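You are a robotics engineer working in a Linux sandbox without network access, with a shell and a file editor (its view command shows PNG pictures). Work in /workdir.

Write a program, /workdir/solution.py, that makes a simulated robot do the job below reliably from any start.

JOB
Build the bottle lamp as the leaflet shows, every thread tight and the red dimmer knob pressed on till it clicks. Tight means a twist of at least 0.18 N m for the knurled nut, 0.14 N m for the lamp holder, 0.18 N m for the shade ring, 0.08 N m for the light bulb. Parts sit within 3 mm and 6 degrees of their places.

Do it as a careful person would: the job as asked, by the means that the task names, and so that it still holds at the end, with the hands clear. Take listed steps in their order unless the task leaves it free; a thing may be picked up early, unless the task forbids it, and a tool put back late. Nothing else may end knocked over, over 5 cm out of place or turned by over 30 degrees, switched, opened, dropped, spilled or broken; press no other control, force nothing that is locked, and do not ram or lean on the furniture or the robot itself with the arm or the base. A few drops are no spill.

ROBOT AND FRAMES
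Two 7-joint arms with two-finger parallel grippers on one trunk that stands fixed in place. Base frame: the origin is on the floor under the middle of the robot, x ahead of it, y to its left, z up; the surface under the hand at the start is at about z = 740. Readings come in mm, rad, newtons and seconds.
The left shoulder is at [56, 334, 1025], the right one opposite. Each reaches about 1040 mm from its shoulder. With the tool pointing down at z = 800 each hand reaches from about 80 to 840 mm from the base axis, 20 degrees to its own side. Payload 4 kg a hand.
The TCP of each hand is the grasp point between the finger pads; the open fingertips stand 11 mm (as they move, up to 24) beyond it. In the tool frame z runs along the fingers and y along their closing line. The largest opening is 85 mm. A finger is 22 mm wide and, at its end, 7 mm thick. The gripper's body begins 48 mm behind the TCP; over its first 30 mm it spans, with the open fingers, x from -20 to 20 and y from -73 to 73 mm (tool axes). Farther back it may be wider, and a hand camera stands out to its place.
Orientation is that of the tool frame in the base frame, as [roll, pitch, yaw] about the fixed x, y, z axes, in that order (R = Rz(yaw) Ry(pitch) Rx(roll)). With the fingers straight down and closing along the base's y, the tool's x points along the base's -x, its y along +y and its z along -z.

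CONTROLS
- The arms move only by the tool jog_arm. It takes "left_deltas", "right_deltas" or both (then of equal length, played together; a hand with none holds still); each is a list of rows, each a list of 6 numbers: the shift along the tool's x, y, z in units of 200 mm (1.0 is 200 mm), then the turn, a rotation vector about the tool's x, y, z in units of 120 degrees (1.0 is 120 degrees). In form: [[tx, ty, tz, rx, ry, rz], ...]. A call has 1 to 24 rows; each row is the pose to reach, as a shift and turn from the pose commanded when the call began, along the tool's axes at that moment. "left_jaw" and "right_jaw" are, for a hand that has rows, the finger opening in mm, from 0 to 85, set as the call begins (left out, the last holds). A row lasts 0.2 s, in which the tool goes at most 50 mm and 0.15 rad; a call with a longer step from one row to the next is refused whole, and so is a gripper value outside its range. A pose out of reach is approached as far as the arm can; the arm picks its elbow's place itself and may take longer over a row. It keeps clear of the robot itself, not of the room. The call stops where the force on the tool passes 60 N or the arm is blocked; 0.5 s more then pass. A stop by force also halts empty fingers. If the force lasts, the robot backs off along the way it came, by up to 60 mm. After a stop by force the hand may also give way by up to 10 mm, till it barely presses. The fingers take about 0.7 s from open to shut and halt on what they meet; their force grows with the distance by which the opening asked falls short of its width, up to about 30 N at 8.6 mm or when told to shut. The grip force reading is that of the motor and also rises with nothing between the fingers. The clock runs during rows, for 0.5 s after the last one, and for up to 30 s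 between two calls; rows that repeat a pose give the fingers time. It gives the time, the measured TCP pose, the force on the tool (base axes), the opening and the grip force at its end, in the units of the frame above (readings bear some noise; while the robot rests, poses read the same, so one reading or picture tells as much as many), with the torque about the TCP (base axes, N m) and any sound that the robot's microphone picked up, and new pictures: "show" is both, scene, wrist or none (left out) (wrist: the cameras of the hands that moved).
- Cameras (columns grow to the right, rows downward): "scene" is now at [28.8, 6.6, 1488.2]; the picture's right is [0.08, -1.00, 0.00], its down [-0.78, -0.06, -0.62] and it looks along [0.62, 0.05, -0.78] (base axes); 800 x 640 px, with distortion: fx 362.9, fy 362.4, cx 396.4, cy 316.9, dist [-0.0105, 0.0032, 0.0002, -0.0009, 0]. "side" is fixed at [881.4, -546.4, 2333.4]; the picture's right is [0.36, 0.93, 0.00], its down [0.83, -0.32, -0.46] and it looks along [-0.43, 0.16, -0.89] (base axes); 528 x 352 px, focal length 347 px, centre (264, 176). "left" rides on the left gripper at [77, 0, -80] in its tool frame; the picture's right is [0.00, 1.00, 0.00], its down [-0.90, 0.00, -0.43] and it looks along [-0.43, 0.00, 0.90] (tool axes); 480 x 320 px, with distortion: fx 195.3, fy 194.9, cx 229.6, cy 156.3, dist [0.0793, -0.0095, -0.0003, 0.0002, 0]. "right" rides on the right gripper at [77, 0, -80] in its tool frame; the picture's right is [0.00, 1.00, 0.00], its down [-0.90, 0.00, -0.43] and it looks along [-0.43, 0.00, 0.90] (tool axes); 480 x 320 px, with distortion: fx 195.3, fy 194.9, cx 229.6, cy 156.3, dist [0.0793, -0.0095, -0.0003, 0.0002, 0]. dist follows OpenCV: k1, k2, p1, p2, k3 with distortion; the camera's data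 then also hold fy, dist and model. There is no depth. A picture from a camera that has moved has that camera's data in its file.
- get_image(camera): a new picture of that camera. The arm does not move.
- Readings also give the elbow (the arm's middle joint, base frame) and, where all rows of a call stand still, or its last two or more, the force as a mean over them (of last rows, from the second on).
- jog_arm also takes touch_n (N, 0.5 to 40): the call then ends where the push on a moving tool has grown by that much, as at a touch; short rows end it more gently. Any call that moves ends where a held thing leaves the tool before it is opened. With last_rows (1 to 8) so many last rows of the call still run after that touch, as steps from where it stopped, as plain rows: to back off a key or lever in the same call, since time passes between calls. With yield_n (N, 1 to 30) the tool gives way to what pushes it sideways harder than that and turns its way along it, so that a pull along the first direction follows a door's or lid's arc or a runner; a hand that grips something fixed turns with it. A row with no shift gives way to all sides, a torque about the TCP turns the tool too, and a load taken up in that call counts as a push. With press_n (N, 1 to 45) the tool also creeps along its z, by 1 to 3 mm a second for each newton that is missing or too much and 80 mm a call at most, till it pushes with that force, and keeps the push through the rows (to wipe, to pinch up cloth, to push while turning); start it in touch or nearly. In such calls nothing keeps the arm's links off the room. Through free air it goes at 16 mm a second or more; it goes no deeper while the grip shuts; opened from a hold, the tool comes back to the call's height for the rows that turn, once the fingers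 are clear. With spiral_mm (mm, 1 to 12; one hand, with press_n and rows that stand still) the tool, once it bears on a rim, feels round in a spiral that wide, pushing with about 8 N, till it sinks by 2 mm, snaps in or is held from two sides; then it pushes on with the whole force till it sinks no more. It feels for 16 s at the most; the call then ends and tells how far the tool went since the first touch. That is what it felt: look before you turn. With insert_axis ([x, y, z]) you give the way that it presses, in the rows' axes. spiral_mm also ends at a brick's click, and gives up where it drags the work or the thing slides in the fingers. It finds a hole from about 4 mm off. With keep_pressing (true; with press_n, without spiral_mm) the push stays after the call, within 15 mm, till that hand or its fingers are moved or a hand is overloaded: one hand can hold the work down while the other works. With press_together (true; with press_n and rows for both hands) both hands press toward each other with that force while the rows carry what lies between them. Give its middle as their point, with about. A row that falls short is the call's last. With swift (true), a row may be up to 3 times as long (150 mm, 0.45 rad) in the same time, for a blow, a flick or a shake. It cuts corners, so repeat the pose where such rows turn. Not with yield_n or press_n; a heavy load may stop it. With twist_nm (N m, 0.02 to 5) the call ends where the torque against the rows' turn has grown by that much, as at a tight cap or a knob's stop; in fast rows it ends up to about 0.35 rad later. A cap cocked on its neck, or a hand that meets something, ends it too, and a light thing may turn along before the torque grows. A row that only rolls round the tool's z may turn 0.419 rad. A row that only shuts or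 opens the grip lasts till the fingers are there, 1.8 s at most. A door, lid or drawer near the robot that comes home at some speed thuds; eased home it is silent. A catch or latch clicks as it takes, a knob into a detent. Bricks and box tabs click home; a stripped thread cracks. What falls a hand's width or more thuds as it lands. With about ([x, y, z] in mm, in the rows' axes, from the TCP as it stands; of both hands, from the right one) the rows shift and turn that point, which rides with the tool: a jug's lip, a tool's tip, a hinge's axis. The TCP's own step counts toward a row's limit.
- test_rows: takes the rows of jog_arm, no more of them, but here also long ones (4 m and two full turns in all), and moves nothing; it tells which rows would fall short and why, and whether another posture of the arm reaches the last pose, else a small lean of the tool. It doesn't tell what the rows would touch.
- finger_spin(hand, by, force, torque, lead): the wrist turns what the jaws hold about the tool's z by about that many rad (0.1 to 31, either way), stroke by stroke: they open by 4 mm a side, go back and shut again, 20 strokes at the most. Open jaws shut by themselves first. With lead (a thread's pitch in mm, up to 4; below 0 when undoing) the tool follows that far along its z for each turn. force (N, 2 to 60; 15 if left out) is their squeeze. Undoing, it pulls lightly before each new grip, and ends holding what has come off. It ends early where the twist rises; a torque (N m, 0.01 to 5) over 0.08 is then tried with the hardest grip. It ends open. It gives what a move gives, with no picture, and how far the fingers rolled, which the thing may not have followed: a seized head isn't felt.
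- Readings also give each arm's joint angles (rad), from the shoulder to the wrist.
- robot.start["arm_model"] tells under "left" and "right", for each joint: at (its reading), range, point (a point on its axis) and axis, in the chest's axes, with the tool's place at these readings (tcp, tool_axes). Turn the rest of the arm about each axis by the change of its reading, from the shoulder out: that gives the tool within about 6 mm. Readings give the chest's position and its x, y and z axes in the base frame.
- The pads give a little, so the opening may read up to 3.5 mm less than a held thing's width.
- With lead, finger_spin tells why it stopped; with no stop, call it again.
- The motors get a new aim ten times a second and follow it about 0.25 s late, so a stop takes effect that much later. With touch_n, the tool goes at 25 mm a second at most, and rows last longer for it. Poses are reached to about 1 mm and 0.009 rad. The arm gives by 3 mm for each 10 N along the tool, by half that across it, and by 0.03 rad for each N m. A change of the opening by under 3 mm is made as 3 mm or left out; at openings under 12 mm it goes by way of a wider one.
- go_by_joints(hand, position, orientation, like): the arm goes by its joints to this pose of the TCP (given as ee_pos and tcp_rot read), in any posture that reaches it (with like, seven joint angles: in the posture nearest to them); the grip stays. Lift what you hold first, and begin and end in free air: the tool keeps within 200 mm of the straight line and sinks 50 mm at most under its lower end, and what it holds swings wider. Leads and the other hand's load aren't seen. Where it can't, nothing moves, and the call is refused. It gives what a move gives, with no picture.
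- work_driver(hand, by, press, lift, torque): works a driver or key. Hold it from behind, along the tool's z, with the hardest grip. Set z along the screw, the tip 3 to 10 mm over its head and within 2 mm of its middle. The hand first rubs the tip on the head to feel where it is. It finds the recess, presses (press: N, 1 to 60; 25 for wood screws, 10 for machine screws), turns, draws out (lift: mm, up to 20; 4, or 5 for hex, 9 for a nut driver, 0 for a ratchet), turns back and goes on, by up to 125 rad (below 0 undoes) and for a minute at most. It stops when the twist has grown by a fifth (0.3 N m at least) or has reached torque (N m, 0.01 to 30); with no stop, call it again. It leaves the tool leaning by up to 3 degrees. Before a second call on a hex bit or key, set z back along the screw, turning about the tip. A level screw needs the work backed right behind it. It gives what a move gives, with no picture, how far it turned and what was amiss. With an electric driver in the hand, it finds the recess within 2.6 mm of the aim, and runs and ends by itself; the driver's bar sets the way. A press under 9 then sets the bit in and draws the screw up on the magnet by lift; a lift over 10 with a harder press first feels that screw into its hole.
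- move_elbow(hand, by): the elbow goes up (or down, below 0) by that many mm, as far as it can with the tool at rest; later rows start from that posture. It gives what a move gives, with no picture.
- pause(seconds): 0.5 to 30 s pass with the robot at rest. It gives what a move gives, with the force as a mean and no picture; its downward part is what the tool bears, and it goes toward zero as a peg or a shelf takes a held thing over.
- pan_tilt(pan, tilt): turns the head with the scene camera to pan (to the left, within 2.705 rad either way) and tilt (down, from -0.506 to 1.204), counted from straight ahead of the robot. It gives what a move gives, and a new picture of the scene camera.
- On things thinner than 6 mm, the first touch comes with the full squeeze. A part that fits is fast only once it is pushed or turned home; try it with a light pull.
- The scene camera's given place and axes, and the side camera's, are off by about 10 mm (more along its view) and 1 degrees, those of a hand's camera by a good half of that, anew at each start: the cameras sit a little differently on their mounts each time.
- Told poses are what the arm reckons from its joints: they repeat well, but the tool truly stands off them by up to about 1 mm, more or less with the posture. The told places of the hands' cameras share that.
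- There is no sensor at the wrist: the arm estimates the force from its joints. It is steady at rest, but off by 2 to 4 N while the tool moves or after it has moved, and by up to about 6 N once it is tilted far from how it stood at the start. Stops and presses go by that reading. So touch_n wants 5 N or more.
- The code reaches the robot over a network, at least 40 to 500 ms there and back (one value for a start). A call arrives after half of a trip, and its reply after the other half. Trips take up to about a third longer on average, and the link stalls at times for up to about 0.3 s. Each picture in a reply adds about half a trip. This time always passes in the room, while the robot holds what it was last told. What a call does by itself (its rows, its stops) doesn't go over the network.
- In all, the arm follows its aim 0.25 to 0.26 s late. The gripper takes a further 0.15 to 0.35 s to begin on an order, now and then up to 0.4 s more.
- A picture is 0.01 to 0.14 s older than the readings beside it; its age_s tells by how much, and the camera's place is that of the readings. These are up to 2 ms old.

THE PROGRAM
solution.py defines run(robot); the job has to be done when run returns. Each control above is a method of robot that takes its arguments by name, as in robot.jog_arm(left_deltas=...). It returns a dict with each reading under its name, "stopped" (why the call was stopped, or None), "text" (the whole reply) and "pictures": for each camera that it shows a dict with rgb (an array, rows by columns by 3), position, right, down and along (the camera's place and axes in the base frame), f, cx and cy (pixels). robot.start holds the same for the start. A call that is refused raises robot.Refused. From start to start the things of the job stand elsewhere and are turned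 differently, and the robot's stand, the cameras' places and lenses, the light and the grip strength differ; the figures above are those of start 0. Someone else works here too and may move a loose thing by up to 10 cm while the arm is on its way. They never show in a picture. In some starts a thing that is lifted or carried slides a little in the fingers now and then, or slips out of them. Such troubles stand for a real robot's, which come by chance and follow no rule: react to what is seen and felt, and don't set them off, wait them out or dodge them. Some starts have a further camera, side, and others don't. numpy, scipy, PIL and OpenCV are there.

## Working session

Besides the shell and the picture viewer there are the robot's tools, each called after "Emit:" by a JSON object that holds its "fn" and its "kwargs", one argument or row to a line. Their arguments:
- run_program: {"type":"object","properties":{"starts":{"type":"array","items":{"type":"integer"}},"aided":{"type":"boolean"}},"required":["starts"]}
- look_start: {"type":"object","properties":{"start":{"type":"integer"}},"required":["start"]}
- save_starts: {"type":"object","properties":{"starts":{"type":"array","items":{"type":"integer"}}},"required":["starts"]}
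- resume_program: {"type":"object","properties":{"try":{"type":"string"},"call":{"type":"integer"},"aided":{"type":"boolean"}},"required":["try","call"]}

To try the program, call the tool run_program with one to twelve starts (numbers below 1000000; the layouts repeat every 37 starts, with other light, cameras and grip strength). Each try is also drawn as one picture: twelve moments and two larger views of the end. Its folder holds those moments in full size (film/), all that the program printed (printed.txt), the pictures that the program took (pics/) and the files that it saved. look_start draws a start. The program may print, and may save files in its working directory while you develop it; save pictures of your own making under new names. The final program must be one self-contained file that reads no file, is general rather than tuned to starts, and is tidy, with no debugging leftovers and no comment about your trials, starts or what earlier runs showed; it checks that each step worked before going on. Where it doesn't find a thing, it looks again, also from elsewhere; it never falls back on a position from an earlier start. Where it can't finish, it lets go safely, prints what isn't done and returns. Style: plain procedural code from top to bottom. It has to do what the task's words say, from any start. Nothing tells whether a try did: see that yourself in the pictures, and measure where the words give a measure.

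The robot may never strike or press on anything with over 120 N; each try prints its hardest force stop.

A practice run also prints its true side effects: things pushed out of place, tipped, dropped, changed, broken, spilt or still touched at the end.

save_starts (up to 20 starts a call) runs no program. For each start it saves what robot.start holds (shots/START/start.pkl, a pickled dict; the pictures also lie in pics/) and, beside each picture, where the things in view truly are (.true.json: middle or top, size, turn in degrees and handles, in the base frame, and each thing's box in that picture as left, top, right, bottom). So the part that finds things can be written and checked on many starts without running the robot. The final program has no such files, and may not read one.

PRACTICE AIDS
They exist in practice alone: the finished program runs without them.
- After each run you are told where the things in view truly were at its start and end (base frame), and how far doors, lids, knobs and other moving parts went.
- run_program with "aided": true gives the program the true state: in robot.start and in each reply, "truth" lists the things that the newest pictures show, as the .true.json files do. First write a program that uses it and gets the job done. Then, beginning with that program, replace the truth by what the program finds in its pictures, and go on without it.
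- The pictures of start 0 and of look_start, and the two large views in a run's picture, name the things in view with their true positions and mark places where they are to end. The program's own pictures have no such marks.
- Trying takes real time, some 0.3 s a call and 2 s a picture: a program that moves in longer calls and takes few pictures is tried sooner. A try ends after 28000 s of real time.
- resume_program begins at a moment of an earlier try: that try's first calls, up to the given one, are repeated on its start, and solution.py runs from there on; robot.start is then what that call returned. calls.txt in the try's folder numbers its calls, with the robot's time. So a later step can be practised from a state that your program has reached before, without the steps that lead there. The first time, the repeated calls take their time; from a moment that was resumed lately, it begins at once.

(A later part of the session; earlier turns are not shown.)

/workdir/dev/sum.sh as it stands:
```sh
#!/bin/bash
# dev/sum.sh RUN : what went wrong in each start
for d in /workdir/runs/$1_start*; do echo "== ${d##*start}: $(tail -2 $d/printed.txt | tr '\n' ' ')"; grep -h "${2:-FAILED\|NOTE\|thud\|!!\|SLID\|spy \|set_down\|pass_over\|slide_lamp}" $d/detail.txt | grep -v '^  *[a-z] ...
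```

```bash
cd /workdir && export OMP_NUM_THREADS=1 OPENBLAS_NUM_THREADS=1 && cat tmp/show.py && python3 tmp/show.py 021:17 28 29 30 31 && dev/sum.sh 021 | cut -c1-170 | head -120
```

```text
exec(open('/workdir/dev/vis.py').read())
# show.py run:start k k k ...
run,s=sys.argv[1].split(':');s=int(s);L=runlog(run,s)
ims=[]
for k in map(int,sys.argv[2:]):
    im=np.ascontiguousarray(L[k]['pic']['rgb'][:,:,::-1].astype(np.uint8));cv2.putText(im,str(k),(4,16),0,0.6,(0,0,255),2);ims.append(im)
while len(ims)%3:ims.append(0*ims[0])
cv2.imwrite('/workdir/tmp/o.png',np.vstack([np.hstack(ims[i:i+3]) for i in range(0,len(ims),3)]))
== 12: 1402 The lamp is built. 1402 robot time 1402, cpu 73 
 34 NOTE go_by_joints left None
 233 NOTE move_elbow right 171.66507014989247
 278 NOTE move_elbow right 218.34930285922883
 340 NOTE go_by_joints right None
 466 NOTE move_elbow left 154.3823329582474
 479 NOTE move_elbow left 162.08537289726996
 796 see_lamp err [-1.5 4. 0.5] tilt 0(0) !! 
 1005 NOTE go_by_joints left None
 1219 NOTE go_by_joints right None
 1401 follow NOTE short right [-2.3 0.1 3.3] [-0.223, 0.103, 0.314, 1.698, -0.026, 1.346, 0.536] 
== 14: 1413 The lamp is built. 1413 robot time 1413, cpu 97 
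 33 NOTE go_by_joints left None
 208 NOTE move_elbow right 174.38250030278448
 219 follow NOTE short right [-0.5 1.2 4.2] [1.14, 1.08, 0.733, 0.777, -0.56, 0.923, -0.152] 
 225 NOTE go_by_joints right None
 323 see_lamp err [-2.5 -0.4 0.5] tilt 0(0) !! 
 323 see_on_lamp rise None collar score 0.26 err [-3.5 -0.4 3.1] tilt 0(2) !! true [873.0, 889.0] 
 379 see_on_lamp rise 0.9 cap err [-1.1 -2. 0. ] tilt 0(0) !! true [894.0, 907.0] 
 389 NOTE go_by_joints left None
 431 inspect spacer score 0.62 err [0.8 5.4 0. ] tilt 0(0) !! 
 439 NOTE go_by_joints right None
 446 track False spacer score 0.62 err [70.8 42.4 0. ] tilt 0(0) !! 
 446 FAILED spacer: it is no longer where it was ['fetch', 'pick']
 489 see_lamp err [-0.3 -2.8 0.5] tilt 0(0) !! 
 489 see_on_lamp rise -0.5 spacer err [-1.3 -2.8 -0.5] tilt 0(0) !! true [929.0, 939.0] 
== 15: 1239 The lamp is built. 1239 robot time 1239, cpu 73 
 32 NOTE go_by_joints left None
 139 NOTE move_elbow right 151.17894980295773
 385 NOTE move_elbow left 164.63078687033476
 859 follow NOTE short right [-0.9 3.4 2.4] [0.705, 0.675, -0.127, 0.894, 0.096, 1.229, -0.04] 
 1006 inspect bulb score 0.86 err [1.1 1.6 1.5] tilt 105(98) !! 
 1038 set_down right 
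 1206 NOTE go_by_joints left None
== 17: 1181 Not done: collar, cap, yellow bead, spacer, green bead, nut, holder, carrier, ring, bulb, shade 1181 robot time 1181, cpu 110 
 34 NOTE go_by_joints left None
 85 inspect ring score 0.57 err [-5.6 -0.1 -9.2] tilt 0(0) !! 
 90 inspect foot score 0.69 err [-3.4 -4.5 0.5] tilt 0(0) !! 
 147 see_lamp err [-3.7 -6. 0.5] tilt 0(0) !! 
 147 see_on_lamp rise None knob score 0.96 err [-2.1 -1.4 -1. ] tilt 0(0) !! true [779.0, 794.0] 
 243 NOTE move_elbow left 198.0381747874046
 306 NOTE go_by_joints left None
 337 see_lamp err [ 0.5 -2.6 0.5] tilt 0(0) !! 
 369 see_lamp err [-2.6 -0.9 0.5] tilt 0(0) !! 
 375 FAILED collar: it does not sit right on the lamp ['fit_part']
 380 see_on_lamp rise None collar score 0.21 err [-0.8 3.2 5. ] tilt 0(3) !! true [873.0, 889.0] 
 495 FAILED collar: it is nowhere to be seen ['fetch', 'locate', 'hunt']
 619 FAILED collar: it is nowhere to be seen ['fetch', 'locate', 'hunt']
 731 FAILED collar: it is nowhere to be seen ['fetch', 'locate', 'hunt']
== 19: 1346 The lamp is built. 1346 robot time 1346, cpu 88 
 36 NOTE go_by_joints left None
 91 NOTE go_by_joints right None
 105 FAILED BUG KeyError('shaft') table: 'shaft' ['check_table', 'pick', 'seat_of']
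 116 set_down left 
 178 see_lamp err [1.3 1.8 0.5] tilt 0(0) !! 
 178 see_on_lamp rise 0.0 knob err [ 2.2 1.7 -1. ] tilt 0(0) !! true [779.0, 794.0] 
 201 inspect cup score 0.76 err [0.7 3. 0.4] tilt 0(0) !! 
 211 NOTE move_elbow left 174.25379391436059
 254 see_on_lamp rise 2.2 cup err [1.8 1.8 0.4] tilt 0(0) !! true [777.0, 790.0] 
 258 inspect bottle score 0.70 err [0.9 2. 0. ] tilt 0(0) !! 
 402 follow NOTE short right [0.1 2.6 5.6] [0.764, 1.159, -0.468, 0.887, 0.049, 0.77, 0.836] 
 413 follow NOTE short right [-3.8 2.1 2.8] [0.773, 1.157, -0.454, 0.89, 0.038, 0.771, 0.838] 
 418 FAILED yellow bead: the right hand does not get to its pose ['fetch', 'pick', 'travel']
 512 NOTE move_elbow left 188.6304691346229
== 20: 1339 The lamp is built. 1339 robot time 1339, cpu 79 
 31 NOTE go_by_joints left None
 274 NOTE go_by_joints right None
 521 track False nut score 0.59 err [-56.6 32.5 0.5] tilt 0(0) !! 
 521 FAILED nut: it is no longer where it was ['fetch', 'pick']
 785 NOTE go_by_joints right None
 1311 follow NOTE short right [-4.1 -0.9 0.9] [1.203, 0.396, 0.079, 0.981, 0.333, 1.375, -0.759] 
 1334 see_lamp err [2.1 0.9 0.5] tilt 0(0) !! 
== 25: 1301 The lamp is built. 1301 robot time 1301, cpu 66 
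 31 NOTE go_by_joints left None
 137 see_lamp err [2.6 1. 0.5] tilt 0(0) !! 
 161 follow NOTE short right [ 0.6 -10.9 32. ] [1.391, 1.002, 0.326, 1.396, 0.874, 1.011, -1.876] 
 245 see_lamp err [1.4 1.8 0.5] tilt 0(0) !! 
 784 NOTE move_elbow right 204.05428324405193
 796 see_lamp err [1.6 1.6 0.5] tilt 0(0) !! 
 938 see_on_lamp rise -0.4 carrier err [ 0.2 2.5 -0.4] tilt 0(0) !! true [992.0, 1005.0] 
 962 see_hold ring moved [-0.7 -0. -0.5] 0.0 deg err [-0.4 0.1 4.7] tilt 0(0) !! | prior err [0.1 0.8 4.4] tilt 0(0) SLID
 972 see_on_lamp rise 3.3 ring err [ 0. 2.1 -2.9] tilt 0(0) !! true [1007.0, 1019.0] 
 1259 follow NOTE short left [ 1.3 -1.5 5.1] [0.791, 1.075, -0.398, 0.834, 0.944, 0.773, -0.951] 
 1283 see_hold shade moved [ 1.6 0.1 -2.8] 0.5 deg err [ 0. -0.4 3.5] tilt 0(0) !! | prior err [ 0.5 -0.5 0.3] tilt 0(0)
== 26: 1352 The lamp is built. 1352 robot time 1352, cpu 71 
 32 NOTE go_by_joints left None
 115 NOTE go_by_joints right None
 149 see_on_lamp rise 0.0 knob err [ 0.3 -2.6 -1. ] tilt 0(0) !! true [779.0, 794.0] 
 320 see_hold collar moved [-2.9 -0. -2.3] 1.4 deg err [ 1. 0.8 -3.7] tilt 1(5) !! | prior err [-0.3 -2.6 -4.2] tilt 0(5) SLID
 347 FAILED cap: the left hand was stopped on its way ['fetch', 'locate', 'inspect', 'look_at', 'travel', 'follow']
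 446 see_hold spacer moved [-1.3 0.1 -1.1] 0.0 deg err [-0.2 0.6 -2.2] tilt 0(0) | prior err [ 1.1 0.5 -3.3] tilt 0(0) SLID
 473 NOTE move_elbow left 199.67654099636002
 780 NOTE move_elbow right 197.67329958733626
 796 NOTE go_by_joints right None
 1134 inspect bulb score 0.72 err [ 3.3 -0.4 0.8] tilt 71(72) !! 
 1169 see_lamp err [0.1 2.6 0.5] tilt 0(0) !! 
 1169 see_on_lamp rise 9.0 bulb err [ 0.1 2.6 -0.5] tilt 0(0) !! true [1011.0, 1080.0] 
 1333 see_hold shade moved [-0.9 -0.1 -1.4] 1.6 deg err [-0.9 0.2 3.3] tilt 2(2) !! | prior err [0.3 0.9 2.5] tilt 0(2) SLID
 1348 see_on_lamp rise 0.0 shade err [0.1 2.7 0. ] tilt 0(0) !! true [995.0, 1111.0] 
== 28: 1488 The lamp is built. 1488 robot time 1488, cpu 85 
 32 NOTE go_by_joints left None
 106 FAILED BUG KeyError('shaft') table: 'shaft' ['check_table', 'pick', 'seat_of']
 114 set_down left 
 217 see_on_lamp rise 0.0 knob err [-2.8 -1.8 -1. ] tilt 0(0) !! true [779.0, 794.0] 
 248 follow NOTE short left [ -4.3 -3. -12.2] [0.567, 1.025, 0.45, 0.703, -0.578, 1.464, -1.517] 
 257 see_lamp err [0.7 2.3 0.5] tilt 0(0) !! 
 257 FAILED knob: it has not clicked home ['fit_part']
 264 see_lamp err [ 1. -2.2 0.5] tilt 0(0) !! 
 264 see_on_lamp rise 0.0 knob err [ 0.4 -2.5 -1. ] tilt 0(0) !! true [779.0, 794.0] 
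 285 see_on_lamp rise 0.0 knob err [-2.3 -0.6 0. ] tilt 0(0) !! true [777.0, 793.0] 
 434 NOTE move_elbow left 187.06669001417913
 448 NOTE go_by_joints left None
 538 NOTE move_elbow left 172.6205715386252
 552 NOTE go_by_joints left None
== 30: 1267 The lamp is built. 1267 robot time 1267, cpu 70 
 35 NOTE go_by_joints left None
 102 FAILED BUG KeyError('shaft') table: 'shaft' ['check_table', 'pick', 'seat_of']
 110 set_down left 
 172 see_on_lamp rise 0.0 knob err [2.1 1.5 0. ] tilt 0(0) !! true [777.0, 793.0] 
 491 NOTE go_by_joints right None
```

View /workdir/tmp/o.png

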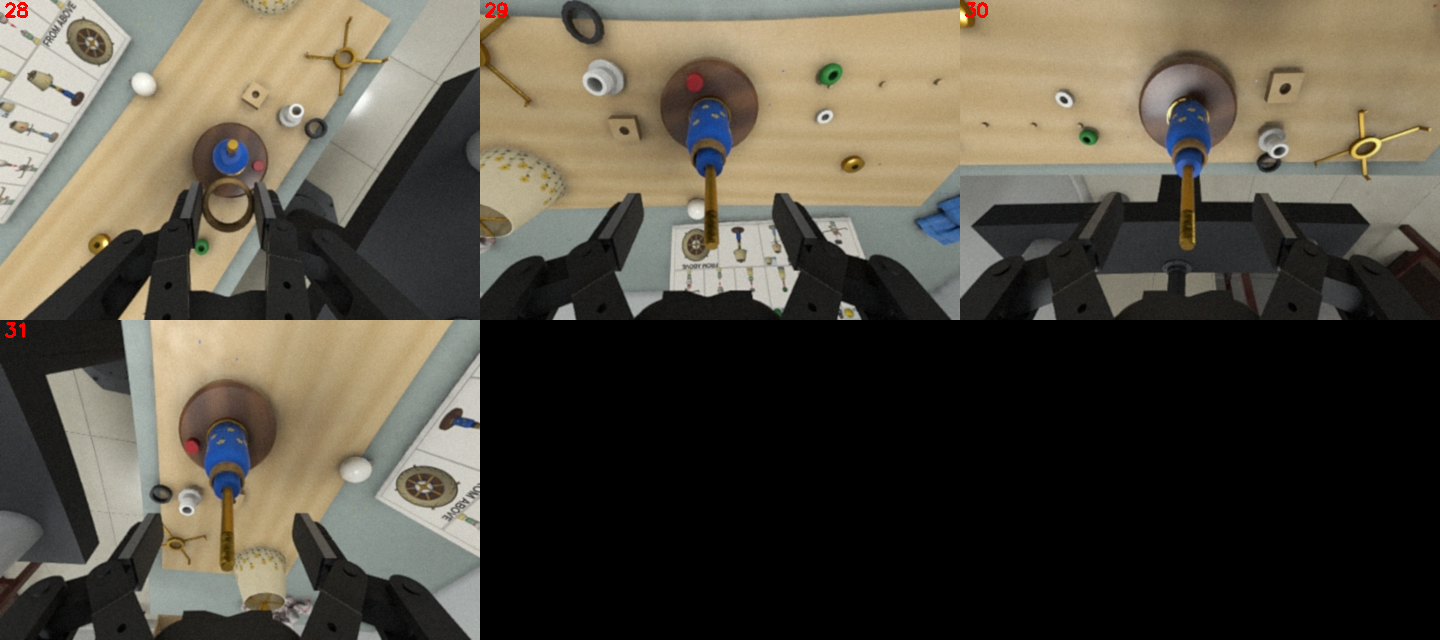

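```bash
cd /workdir && cat src/c_shapes.py src/f_find.py
```

```text
# ---------------------------------------------------------------- the parts

def turned(*loops):
    """Section of a turned part from counter-clockwise loops of (radius, height), its middle put at height 0.

    Each row is a corner, the step to the next one, that face's normal and the normal of the face before.
    """
    rows = []
    for loop in loops:
        corners = np.array(loop, float)
        steps = np.roll(corners, -1, 0) - corners
        normals = unit(steps[:, ::-1] * [1, -1])
        rows.append(np.hstack([corners, steps, normals, np.roll(normals, 1, 0)]))
    section = np.vstack(rows)
    section[:, 1] -= section[:, 1].max() / 2
    return section


def raised(section, by):
    return section + by * np.eye(8)[1]


def tube(inner, outer, height, bottom=0.0):
    return [(inner, bottom), (outer, bottom), (outer, bottom + height), (inner, bottom + height)]


def bead(radius, height, end):
    bulge = np.linspace(-1, 1, 7)
    flank = zip(np.sqrt(radius ** 2 - (radius ** 2 - end ** 2) * bulge ** 2), (bulge + 1) * height / 2)
    return [(5.6, 0), *flank, (5.6, height)]


SHAPES = {
    "foot": turned([(0, 0), (71, 0), (72, 23.6), (68.2, 28), (4.8, 28), (4.8, 229), (0, 229)]),
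    "knob": turned([(3, 0), (10.3, 0), (10.4, 14.3), (8.9, 16), (0, 16), (0, 10), (3, 10)]),
    "cup": turned([(5.5, 0), (29.3, 0), (29.7, 12.7), (27.7, 12.7), (27.3, 4.5), (5.5, 4.5)]),
    "bottle": turned([(5.5, 0), (25.8, 0), (25.8, 72), (24.4, 79.7), (20.8, 86), (13, 90), (12.8, 120), (5.5, 120)]),
    "collar": turned(tube(14.8, 18.2, 13.4)),
    "cap": turned([(14, 0), (16.8, 0), (16.8, 9.5), (10, 13), (5.4, 13), (5.4, 8), (14, 8)]),
    "yellow bead": turned(bead(16.05, 22, 11.5)),
    "spacer": turned(tube(5.5, 10.9, 10)),
    "green bead": turned(bead(13.4, 18, 9.4)),
    "nut": turned(tube(5.1, 13.2, 11)),
    "holder": turned([(5.2, 0), (12, 0), (16.4, 4.7), (16.9, 18), (20.8, 18), (20.8, 22), (13.9, 22), (13.7, 52),
                      (6.6, 52), (6.6, 33), (0, 33), (0, 8), (5.2, 8)]),
    "carrier": turned(tube(14.7, 20.8, 8.8)),
    "ring": turned(tube(14.6, 20, 11.6)),
    "bulb": turned([(0, 0), (2.7, 0), (5.4, 2.5), (5.4, 19), (6.8, 19.5),
                    *[(21.15 * np.cos(angle), 47.85 + 21.15 * np.sin(angle)) for angle in np.radians(np.arange(-30, 80, 15))], (0, 69)]),
    "shade": turned([(68.8, 0), (69.8, 0), (44.7, 92), (43.7, 92)], [(0, 100), (9, 100), (9, 110.3), (3.8, 116), (0, 116)]),
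}

# Ranges of redness, blueness, tint and lightness, all in logs of the board's colour.
MATERIALS = {
    "red": [(0.42, 9, -0.3, 0.7, -9, 9, -9, 9)],
    "blue": [(-9, -0.33, 0.55, 9, -9, 9, -9, 9)],
    "green": [(-9, -0.36, -9, 0.0, -9, 9, -9, 9)],
    "yellow": [(-0.09, 0.045, -9, -0.52, -9, 9, -9, 9)],
    "brass": [(0.04, 0.4, -9, -0.27, -9, 9, -9, 9), (-0.2, 0.1, -9, 0.1, -9, 9, 0.33, 9)],
    "white": [(-9, 9, 0.13, 0.38, -0.05, 0.07, -0.7, 9)],
    "black": [(-9, 9, 0.02, 0.4, -0.09, 0.08, -9, -0.42)],
    "walnut": [(-9, 0.36, -0.25, 0.35, 0.075, 9, -9, -0.1)],
    "twine": [(0.03, 0.18, -0.33, -0.055, -9, 0.07, -9, -0.08)],
    "cream": [(-0.11, -0.03, 0.0, 0.14, -9, 9, -9, 9)],
}

# What each part is made of, and the tilts at which it can rest.
LOOKS = {
    "foot": ("walnut", (0,)), "shade": ("cream", (0, 75.5, 180)), "bottle": ("blue", (0, 90)),
    "cup": ("brass", (0, 180, 90)), "carrier": ("brass", (0, 180)), "bulb": ("white", (71, 0)),
    "holder": ("white", (103, 0, 180)), "knob": ("red", (0, 180, 90)), "green bead": ("green", (0, 90)),
    "yellow bead": ("yellow", (0, 90)), "cap": ("brass", (0, 180, 90)), "ring": ("black", (0, 90)),
    "nut": ("white", (0, 90)), "spacer": ("white", (0, 90)), "collar": ("twine", (0, 90)),
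}
SYMMETRIC = ("collar", "yellow bead", "spacer", "green bead", "nut", "ring")
SPOKED = ("carrier", "shade")


def half_height(name):
    return SHAPES[name][:, 1].max()


def radius_of(name):
    return SHAPES[name][:, 0].max()


def size_of(name):
    return float(np.hypot(*SHAPES[name][:, :2].T).max())


def reach_along(name, axis, direction):
    """How far the part extends from its middle in a direction."""
    cosine = np.clip(axis @ direction, -1, 1)
    return (SHAPES[name][:, :2] @ [np.sqrt(1 - cosine ** 2), cosine]).max()


def girth(section, heights):
    """The outer radius of a turned shape at these heights."""
    share = (np.asarray(heights, float)[..., None] - section[:, 1]) / np.where(section[:, 3] == 0, 1e-9, section[:, 3])
    return np.where((share >= 0) & (share <= 1), section[:, 0] + share * section[:, 2], 0).max(-1)


def grip_width(name):
    return 2 * float(girth(SHAPES[name], np.mean(GRIPS[name][:2]) - half_height(name)))


def slices(section, tolerance):
    """Stacked cylinders (radius, bottom, top) that enclose a turned shape within a tolerance."""
    heights = np.arange(section[:, 1].min() + 0.25, section[:, 1].max(), 0.5)
    found = []
    for height, radius in zip(heights, girth(section, heights)):
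        if found and max(found[-1][0], radius) - min(found[-1][3], radius) < tolerance * (1 + radius / 30):
            found[-1] = [max(found[-1][0], radius), found[-1][1], height + 0.25, min(found[-1][3], radius)]
        else:
            found.append([radius, height - 0.25, height + 0.25, radius])
    return np.array(found)[:, :3]


def spoke_points(name, place, radii):
    """Points on the four spokes of the carrier or the shade."""
    height = -2.5 if name == "carrier" else 33.0
    spokes = np.array([place["spoke"], np.cross(place["axis"], place["spoke"])])
    return place["centre"] + height * place["axis"] + (np.vstack([spokes, -spokes])[:, None] * np.array(radii)[:, None]).reshape(-1, 3)


def upright(centre, turn=45.0):
    """A place: the middle of a part, its axis and, for what has spokes, the direction of one."""
    return {"centre": np.asarray(centre, float), "axis": UP, "spoke": level(turn)}


def lying(centre, axis):
    return {"centre": centre, "axis": axis, "spoke": frame_along(axis)[:, 0]}


def carried(place, rot, position=0 * UP):
    """A place that is turned about the origin and then shifted."""
    return {"centre": position + rot @ place["centre"], "axis": rot @ place["axis"], "spoke": rot @ place["spoke"]}


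def posts_of(name, place, tolerance=2.2):
    """Upright cylinders (x, y, radius, bottom, top) that enclose a part."""
    cosine = abs(place["axis"][2])
    sine = np.sqrt(max(1 - cosine ** 2, 0))
    posts = []
    for radius, bottom, top in slices(SHAPES[name], tolerance):
        cuts = np.linspace(bottom, top, 2 + int((top - bottom) * sine / 12))
        for low, high in zip(cuts, cuts[1:]):
            x, y, z = place["centre"] + place["axis"] * (low + high) / 2
            extent = (high - low) / 2 * cosine + radius * sine
            posts.append((x, y, radius + (high - low) / 2 * sine * (0.25 + 0.75 * cosine), z - extent, z + extent))
    if name == "carrier":
        posts += [(x, y, 4.0, z - 2, z + 2) for x, y, z in spoke_points(name, place, np.arange(23, 76, 7))]
        posts += [(x, y, 5.0, z - 7, z + 7) for x, y, z in spoke_points(name, place, [78]) + 5 * place["axis"]]
    return posts


def spheres_of(name, place):
    """Spheres (x, y, z, radius) that stand for a part."""
    rows = []
    for x, y, radius, bottom, top in posts_of(name, upright(0 * UP, 0.0)):
        size = min(radius, max((top - bottom) / 2, 3.0), 14.0)
        ring = radius - size
        angles = np.linspace(0, 360, 1 + int(4 * ring / max(size, 6)), endpoint=False)
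        heights = np.linspace(bottom + size, top - size, max(1, int(np.ceil((top - bottom) / (1.6 * max(size, 8))))))
        rows += [(*(np.array([x, y, height]) + ring * level(angle)), size) for angle in angles for height in heights]
    rows = np.array(rows)
    frame = np.array([place["spoke"], np.cross(place["axis"], place["spoke"]), place["axis"]])
    return np.c_[place["centre"] + rows[:, :3] @ frame, rows[:, 3]]


# ---------------------------------------------------------------- finding things in pictures

def top_view(views, material, middle, half, height):
    """A grid on the table and how much of a material the views show at that height above it."""
    ticks = [np.arange(-span, span + 1, 3.0) for span in half]
    flat = middle[:2] + np.stack(np.meshgrid(*ticks, indexing="ij"), -1)
    grid = np.concatenate([flat, rest_height(flat)[..., None] + height], -1)
    total, weight = 0.0, 0.02
    for view in views:
        share = in_sight(view, grid) * np.minimum(1, 350 / np.linalg.norm(grid - eye_of(view)[0], axis=-1)) ** 3
        total, weight = total + share * sample(material_map(view, material), project(view, grid)), weight + share
    return grid, (total / weight).astype(np.float32)


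def find_leaflet(views):
    """Finds the line on which the leaflet stands."""
    grid, paper = top_view(views, "white", on_board(270, 150), (210, 480), 3.0)
    local = grid[:61, :161, :2] - grid[30, 80, :2]
    best = (-np.inf,)
    for yaw in np.arange(-24.0, 24.1, 1.5):
        behind, along = local @ level(yaw)[:2], local @ level(yaw + 90)[:2]
        kernel = (np.abs(behind) < 18) * (np.abs(along) < 205) * np.sign(behind)
        votes = cv2.filter2D(paper, -1, kernel.astype(np.float32), borderType=cv2.BORDER_CONSTANT)
        best = max(best, (votes.max(), yaw, votes.argmax()))
    set_frame("leaflet", *grid.reshape(-1, 3)[best[2], :2], best[1])


def on_table(points):
    """Which points lie on the open part of the table."""
    x, y = seen_from("board", points)
    behind, along = seen_from("leaflet", points)
    return (x > -208) & (x < 330) & (np.abs(y) < np.where(x > 70, 495, 630)) & ((behind < -8) | (np.abs(along) > 300))


def rest_height(points):
    """Height of whatever a small thing would lie on at these points."""
    heights = floor_height(points)
    if "foot" in STATE["parts"]:
        heights = np.where(apart(points, STATE["parts"]["foot"]["centre"]) < 70, FOOT_TOP, heights)
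    return heights


def candidates(views, name, tilt, middle, half, count):
    """The places where the views best show a patch of this part's colour and size."""
    standing = tilt in (0, 180)
    height = 28.0 if name == "foot" else min(reach_along(name, leaning(0, tilt), -UP) * (1.6 if standing else 1.0), 65.0)
    size = radius_of(name) if standing else np.sqrt(radius_of(name) * half_height(name))
    grid, shown = top_view(views, LOOKS[name][0], middle, half, height)
    ticks = np.arange(-int(size / 3 + 5), int(size / 3 + 5) + 1) * 3.0
    radii = np.hypot(ticks, ticks[:, None])
    hole = SHAPES[name][:, 0].min() if standing and name != "shade" else 0.0
    inside, around = (radii < size) & (radii > hole - 1), (radii > size + 3) & (radii < size + 13)
    votes = cv2.filter2D(shown, -1, (inside / inside.sum() - 0.7 * around / around.sum()).astype(np.float32)) * on_table(grid)
    found = []
    while len(found) < count and votes.max() > 0.12:
        peak = grid.reshape(-1, 3)[votes.argmax()]
        found.append((float(votes.max()), peak))
        votes[apart(grid, peak) < 1.3 * size + 6] = 0
    return found


def evidence(view, name, centre, axis, moves, blockers=()):
    """How much of a part the view shows, and for each move of the part how well its colour and its edges fit."""
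    inner, areas = surface(view, SHAPES[name], centre, axis, blockers)
    points, outward, behind = outline(view, SHAPES[name], centre, axis, blockers, 3.0)
    if areas.sum() < 0.15 or len(points) < 5:
        return 0.0, np.zeros(len(moves)), np.zeros(len(moves))
    middle = areas @ inner / areas.sum()
    shifts = project(view, middle + moves) - project(view, middle)
    shown = material_map(view, LOOKS[name][0])
    colour = sample(shown, project(view, inner) + shifts[:, None]) @ areas / areas.sum()
    pixels, normals = in_picture(view, points, outward)
    normals *= np.sign(((project(view, points + outward) - pixels) * normals).sum(1))[:, None]
    if behind.any():
        colour *= 1 - 0.7 * sample(shown, (pixels + 3.0 * normals)[behind] + shifts[:, None]).mean(1)
    weight = areas.sum() * min(1.0, 250 / np.linalg.norm(eye_of(view)[0] - centre)) ** 2
    return weight, colour, edge_votes(view, pixels + shifts[:, None], normals)


def best_move(views, name, centre, axis, moves, blockers=()):
    """Tries these moves of a part; gives how well the best one fits the views, and where it leads."""
    total, weights = 0.0, 0.03
    for view in views:
        weight, colour, edges = evidence(view, name, centre, axis, moves, blockers)
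        total, weights = total + weight * colour * (0.3 + edges), weights + weight
    return float(total.max() / weights), centre + moves[total.argmax()]


def level_moves(radius):
    return np.pad(disc(radius, radius / 7), ((0, 0), (0, 1)))


def rated(views, name, centre, axis, blockers=()):
    """A place with how well it suits the views (0 to 1): its edges, its score, and its merit, which also counts its size."""
    total, edges, length, weights = 0.0, 0.0, 0.0, 0.0
    for view in views:
        weight, colour, _ = evidence(view, name, centre, axis, np.zeros((1, 3)), blockers)
        if weight:
            points, outward, _ = outline(view, SHAPES[name], centre, axis, blockers)
            found = trace(view, points, outward, 1.5)
            sharp = np.mean(found[2] * (np.abs(misfit(view, points, found)) < 0.9 * found[2]))
            total, edges, weights = total + weight * colour[0] * (0.15 + 0.85 * sharp), edges + weight * sharp, weights + weight
            length += weight * len(points) * np.linalg.norm(eye_of(view)[0] - centre) / view["focal"][0]
    score = total / (weights + 0.03) * (1.0 if on_table(centre) else 0.3)
    flipped = axis[2] < -0.7 and name not in SYMMETRIC and name not in STATE["fallen"]
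    merit = score * (length / (weights + 1e-9) / 100) ** 0.25 * (0.75 if flipped else 1.0)
    return dict(lying(centre, axis), edges=edges / (weights + 0.03), score=score, merit=merit)


def convincing(name, fit, share=1.0):
    """Whether a fit is good enough to act on; the bar sinks a little with each setback."""
    return fit.get("score", 1.0) > share * (0.27 if name in ("ring", "shade") else 0.4) * (1 - 0.06 * STATE["setbacks"])


def best_views(views, name, centre, blockers, count=4):
    """The views that show most of a part."""
    probes = centre + 0.6 * radius_of(name) * np.vstack([UP, circle(1.0, 6) + 0.3 * UP])
    merits = [in_sight(view, probes, blockers).mean() ** 2 / np.linalg.norm(eye_of(view)[0] - centre) for view in views]
    return [views[k] for k in np.argsort(merits)[::-1][:count] if merits[k] > 0]


def settled(name, centre, axis):
    """Middle and axis of a part that rests on level ground at this spot, about as it is turned."""
    axis = -axis if name in SYMMETRIC and axis[2] < 0 else axis
    tilt = min(LOOKS[name][1], key=lambda tilt: abs(tilt - angle_between(axis, UP)))
    axis = leaning(heading(axis), tilt)
    ground = (floor_height if name == "foot" else rest_height)(centre)
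    tips = 4.2 if name == "carrier" and tilt else 0.0
    return np.r_[centre[:2], ground + tips + reach_along(name, axis, -UP)], axis


def ways_to_lean(name, centre, axis):
    """Axes for a part that may lean here: over the board's edge, or on something next to it."""
    extent = max(radius_of(name), half_height(name) * np.hypot(*axis[:2]))
    around = circle(extent, 16)
    heights = floor_height(centre + around)
    if np.ptp(heights) > 0:
        downhill = unit((heights.mean() - heights) @ around)
        return [axis, Rotation.from_rotvec(np.cross(UP, downhill) * np.ptp(heights) / extent).apply(axis)]
    kin = [other for other, place in STATE["parts"].items() if other == name or apart(place["centre"], centre) < 15]
    gap = thing_gaps(centre[None], np.array([extent]), part_posts(kin) + fixtures())[0]
    return [axis] if gap < 2 else []


def grounded(name, centre, axis):
    """The middle of a part that is let down or raised until it just touches the board or the table."""
    corners = (SHAPES[name][:, None, :1] * circle(1.0, 24) + SHAPES[name][:, None, 1:2] * UP) @ frame_along(axis).T
    centre = centre + 12 * UP
    for _ in range(6):
        centre = centre - floor_gaps(centre + corners, 0.0).min() * UP
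    return centre


def fit_leaning(views, name, centre, axis, blockers):
    """Fits a part that may have any tilt but touches the ground."""
    for _ in range(3):
        centre, axis, _ = refine(views, SHAPES[name], grounded(name, centre, axis), axis, (3, 3, 1), (8, 8), (1.75,), blockers)
    centre = refine(views, SHAPES[name], grounded(name, centre, axis), axis, (2, 2, 0), reaches=(1.25,), blockers=blockers)[0]
    return rated(views, name, centre, axis, blockers)


def swing_bulb(views, centre, axis, blockers):
    """Swings a lying bulb about its globe to where the views show most of its neck and cap; gives its middle and axis."""
    out = np.mean(GRIPS["bulb"][:2]) - half_height("bulb")
    globe, axes = centre + out * axis, [leaning(*angles) for angles in zip(*combinations(range(0, 360, 10), range(59, 108, 12)))]
    votes = np.zeros(len(axes))
    for view, (k, axis) in itertools.product(views, enumerate(axes)):
        points, outward, _ = outline(view, SHAPES["bulb"], globe - out * axis, axis, blockers)
        neck = np.linalg.norm(points - globe, axis=1) > radius_of("bulb") + 2
        votes[k] += (trace(view, points[neck], outward[neck], 1.5)[2] - 0.4).sum()
    return globe - out * axes[votes.argmax()], axes[votes.argmax()]


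def on_lamp(name, centre):
    """Whether a part with this middle is up on the lamp rather than on the table or the foot."""
    foot = STATE["parts"].get("foot")
    return bool(name != "foot" and foot and apart(centre, foot["centre"]) < 20 and centre[2] > FOOT_TOP + size_of(name) + 3)


def polish(views, name, centre, axis, blockers):
    """Fits a resting part to the edges; it may lean where something can tilt it and the views call for it."""
    if on_lamp(name, centre):
        best = rated(views, name, *refine(views, SHAPES[name], centre, axis, (2, 2, 0.3), (0.5, 0.5), blockers=blockers)[:2], blockers)
    else:
        rest, rest_axis = settled(name, centre, axis)
        fit = refine(views, SHAPES[name], rest, rest_axis, (3, 3, 0), (0, 8 * (abs(rest_axis[2]) < 0.99)), blockers=blockers)
        best = rated(views, name, *fit[:2], blockers)
        for start in ways_to_lean(name, centre, axis) if name != "foot" else []:
            spot = best_move(views[-2:], name, grounded(name, centre, start), start, level_moves(7.0), blockers)[1]
            fit = fit_leaning(views, name, spot, start, blockers)
            if 0.93 * fit["merit"] > best["merit"]:
                best = dict(fit, merit=0.93 * fit["merit"])
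    return dict(best, spoke=find_spoke(views, name, best, blockers)) if name in SPOKED else best


def fit_at(views, name, spot, tilt, blockers):
    """The fits of a part that rests with this tilt near a spot."""
    views = best_views(views, name, spot, blockers)
    if not views:
        return []
    blockers = blocking(views, spot, 2 * size_of(name), blockers)
    turns = [0] if tilt in (0, 180) else range(0, 180 if name in SYMMETRIC else 360, 20)
    radius = 5 + 0.3 * max(radius_of(name), half_height(name) * (name != "foot"))
    rests = [settled(name, spot, leaning(turn, tilt)) for turn in turns]
    tries = [(*best_move(views[:3], name, centre, axis, level_moves(radius), blockers), axis) for centre, axis in rests]
    tries = sorted(tries, key=lambda entry: -entry[0])[:2]
    fits = [polish(views, name, best_move(views, name, centre, axis, level_moves(radius / 3), blockers)[1], axis, blockers)
            for score, centre, axis in tries if score > max(0.08, 0.8 * tries[0][0])]
    if name == "bulb" and tilt and fits and fits[0]["score"] > 0.3:
        fits.append(polish(views, name, *swing_bulb(views[:2], fits[0]["centre"], fits[0]["axis"], blockers), blockers))
    return fits


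def search(views, name, middle, half, blockers, count=4):
    """The fair fits of a part within a region, one for each spot, the best one first."""
    found = []
    for tilt in LOOKS[name][1]:
        for vote, spot in candidates(views, name, tilt, middle, half, count):
            if vote > 0.6 * max([fit["score"] for fit in found], default=0):
                found += fit_at(views, name, spot, tilt, blockers)
    found = sorted((fit for fit in found if fit["score"] > 0.15), key=lambda fit: -fit["merit"])
    return [fit for k, fit in enumerate(found) if all(apart(fit["centre"], better["centre"]) > 15 for better in found[:k])]


def find_spoke(views, name, place, blockers=()):
    """The direction of one of the four spokes of the carrier or the shade."""
    frame, turns = frame_along(place["axis"]), np.arange(0.0, 90.0, 1.5)
    radii = np.arange(26, 72, 4) if name == "carrier" else np.arange(14, 40, 3)
    points = np.array([spoke_points(name, dict(place, spoke=frame @ level(turn)), radii) for turn in turns])
    votes = sum((sample(material_map(view, "brass"), project(view, points)) * in_sight(view, points, blockers)).sum(1) for view in views)
    votes = np.maximum(votes - 0.5 * (votes.max() + np.median(votes)), 0)
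    return frame @ level(np.degrees(np.angle(votes @ np.exp(4j * np.radians(turns)))) / 4)


def find_shaft(views, blockers=()):
    """Looks for the dimmer's shaft, a light dot on the dark foot, or the knob on it, and notes it; tells whether it stood out."""
    capped = "knob" in STATE["built"]
    section = SHAPES["knob"] if capped else turned(tube(0, 3, 9))
    half = section[:, 1].max()
    middle = np.r_[STATE["parts"]["foot"]["centre"][:2], FOOT_TOP + 2 * half]
    tops = middle + np.vstack([circle(SHAFT_RADIUS + off, 400) for off in (-1, 0, 1)])
    blockers = [*blockers, (*middle[:2], 8.0, FOOT_TOP, STEPS["cup"][1])]
    total, count = 0.0, 0.2
    for view in views:
        if capped:
            stands_out = sample(material_map(view, "red"), project(view, tops[:, None] + circle(7.0, 8))).mean(1) - 0.4
        else:
            light = np.log(cv2.GaussianBlur(view["rgb"][..., 2], (0, 0), 0.7) + 12)
            stands_out = sample(light, project(view, tops)) - sample(light, project(view, tops[:, None] + circle(7.0, 8))).max(1)
        seen = in_sight(view, tops, blockers)
        total, count = total + seen * stands_out, count + seen
    votes = total / count
    if votes.max() < 0.12:
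        return False
    top = tops[votes > votes.max() - 0.02].mean(0) if capped else tops[votes.argmax()]
    top = refine(views, section, top - half * UP, UP, (1.5, 1.5, 0), reaches=(2.0 if capped else 1.25, 1.0), blockers=blockers)[0]
    STATE["shaft"] = (top - middle) * [1, 1, 0]
    if capped:
        STATE["parts"]["knob"] = upright(top)
    return True
```

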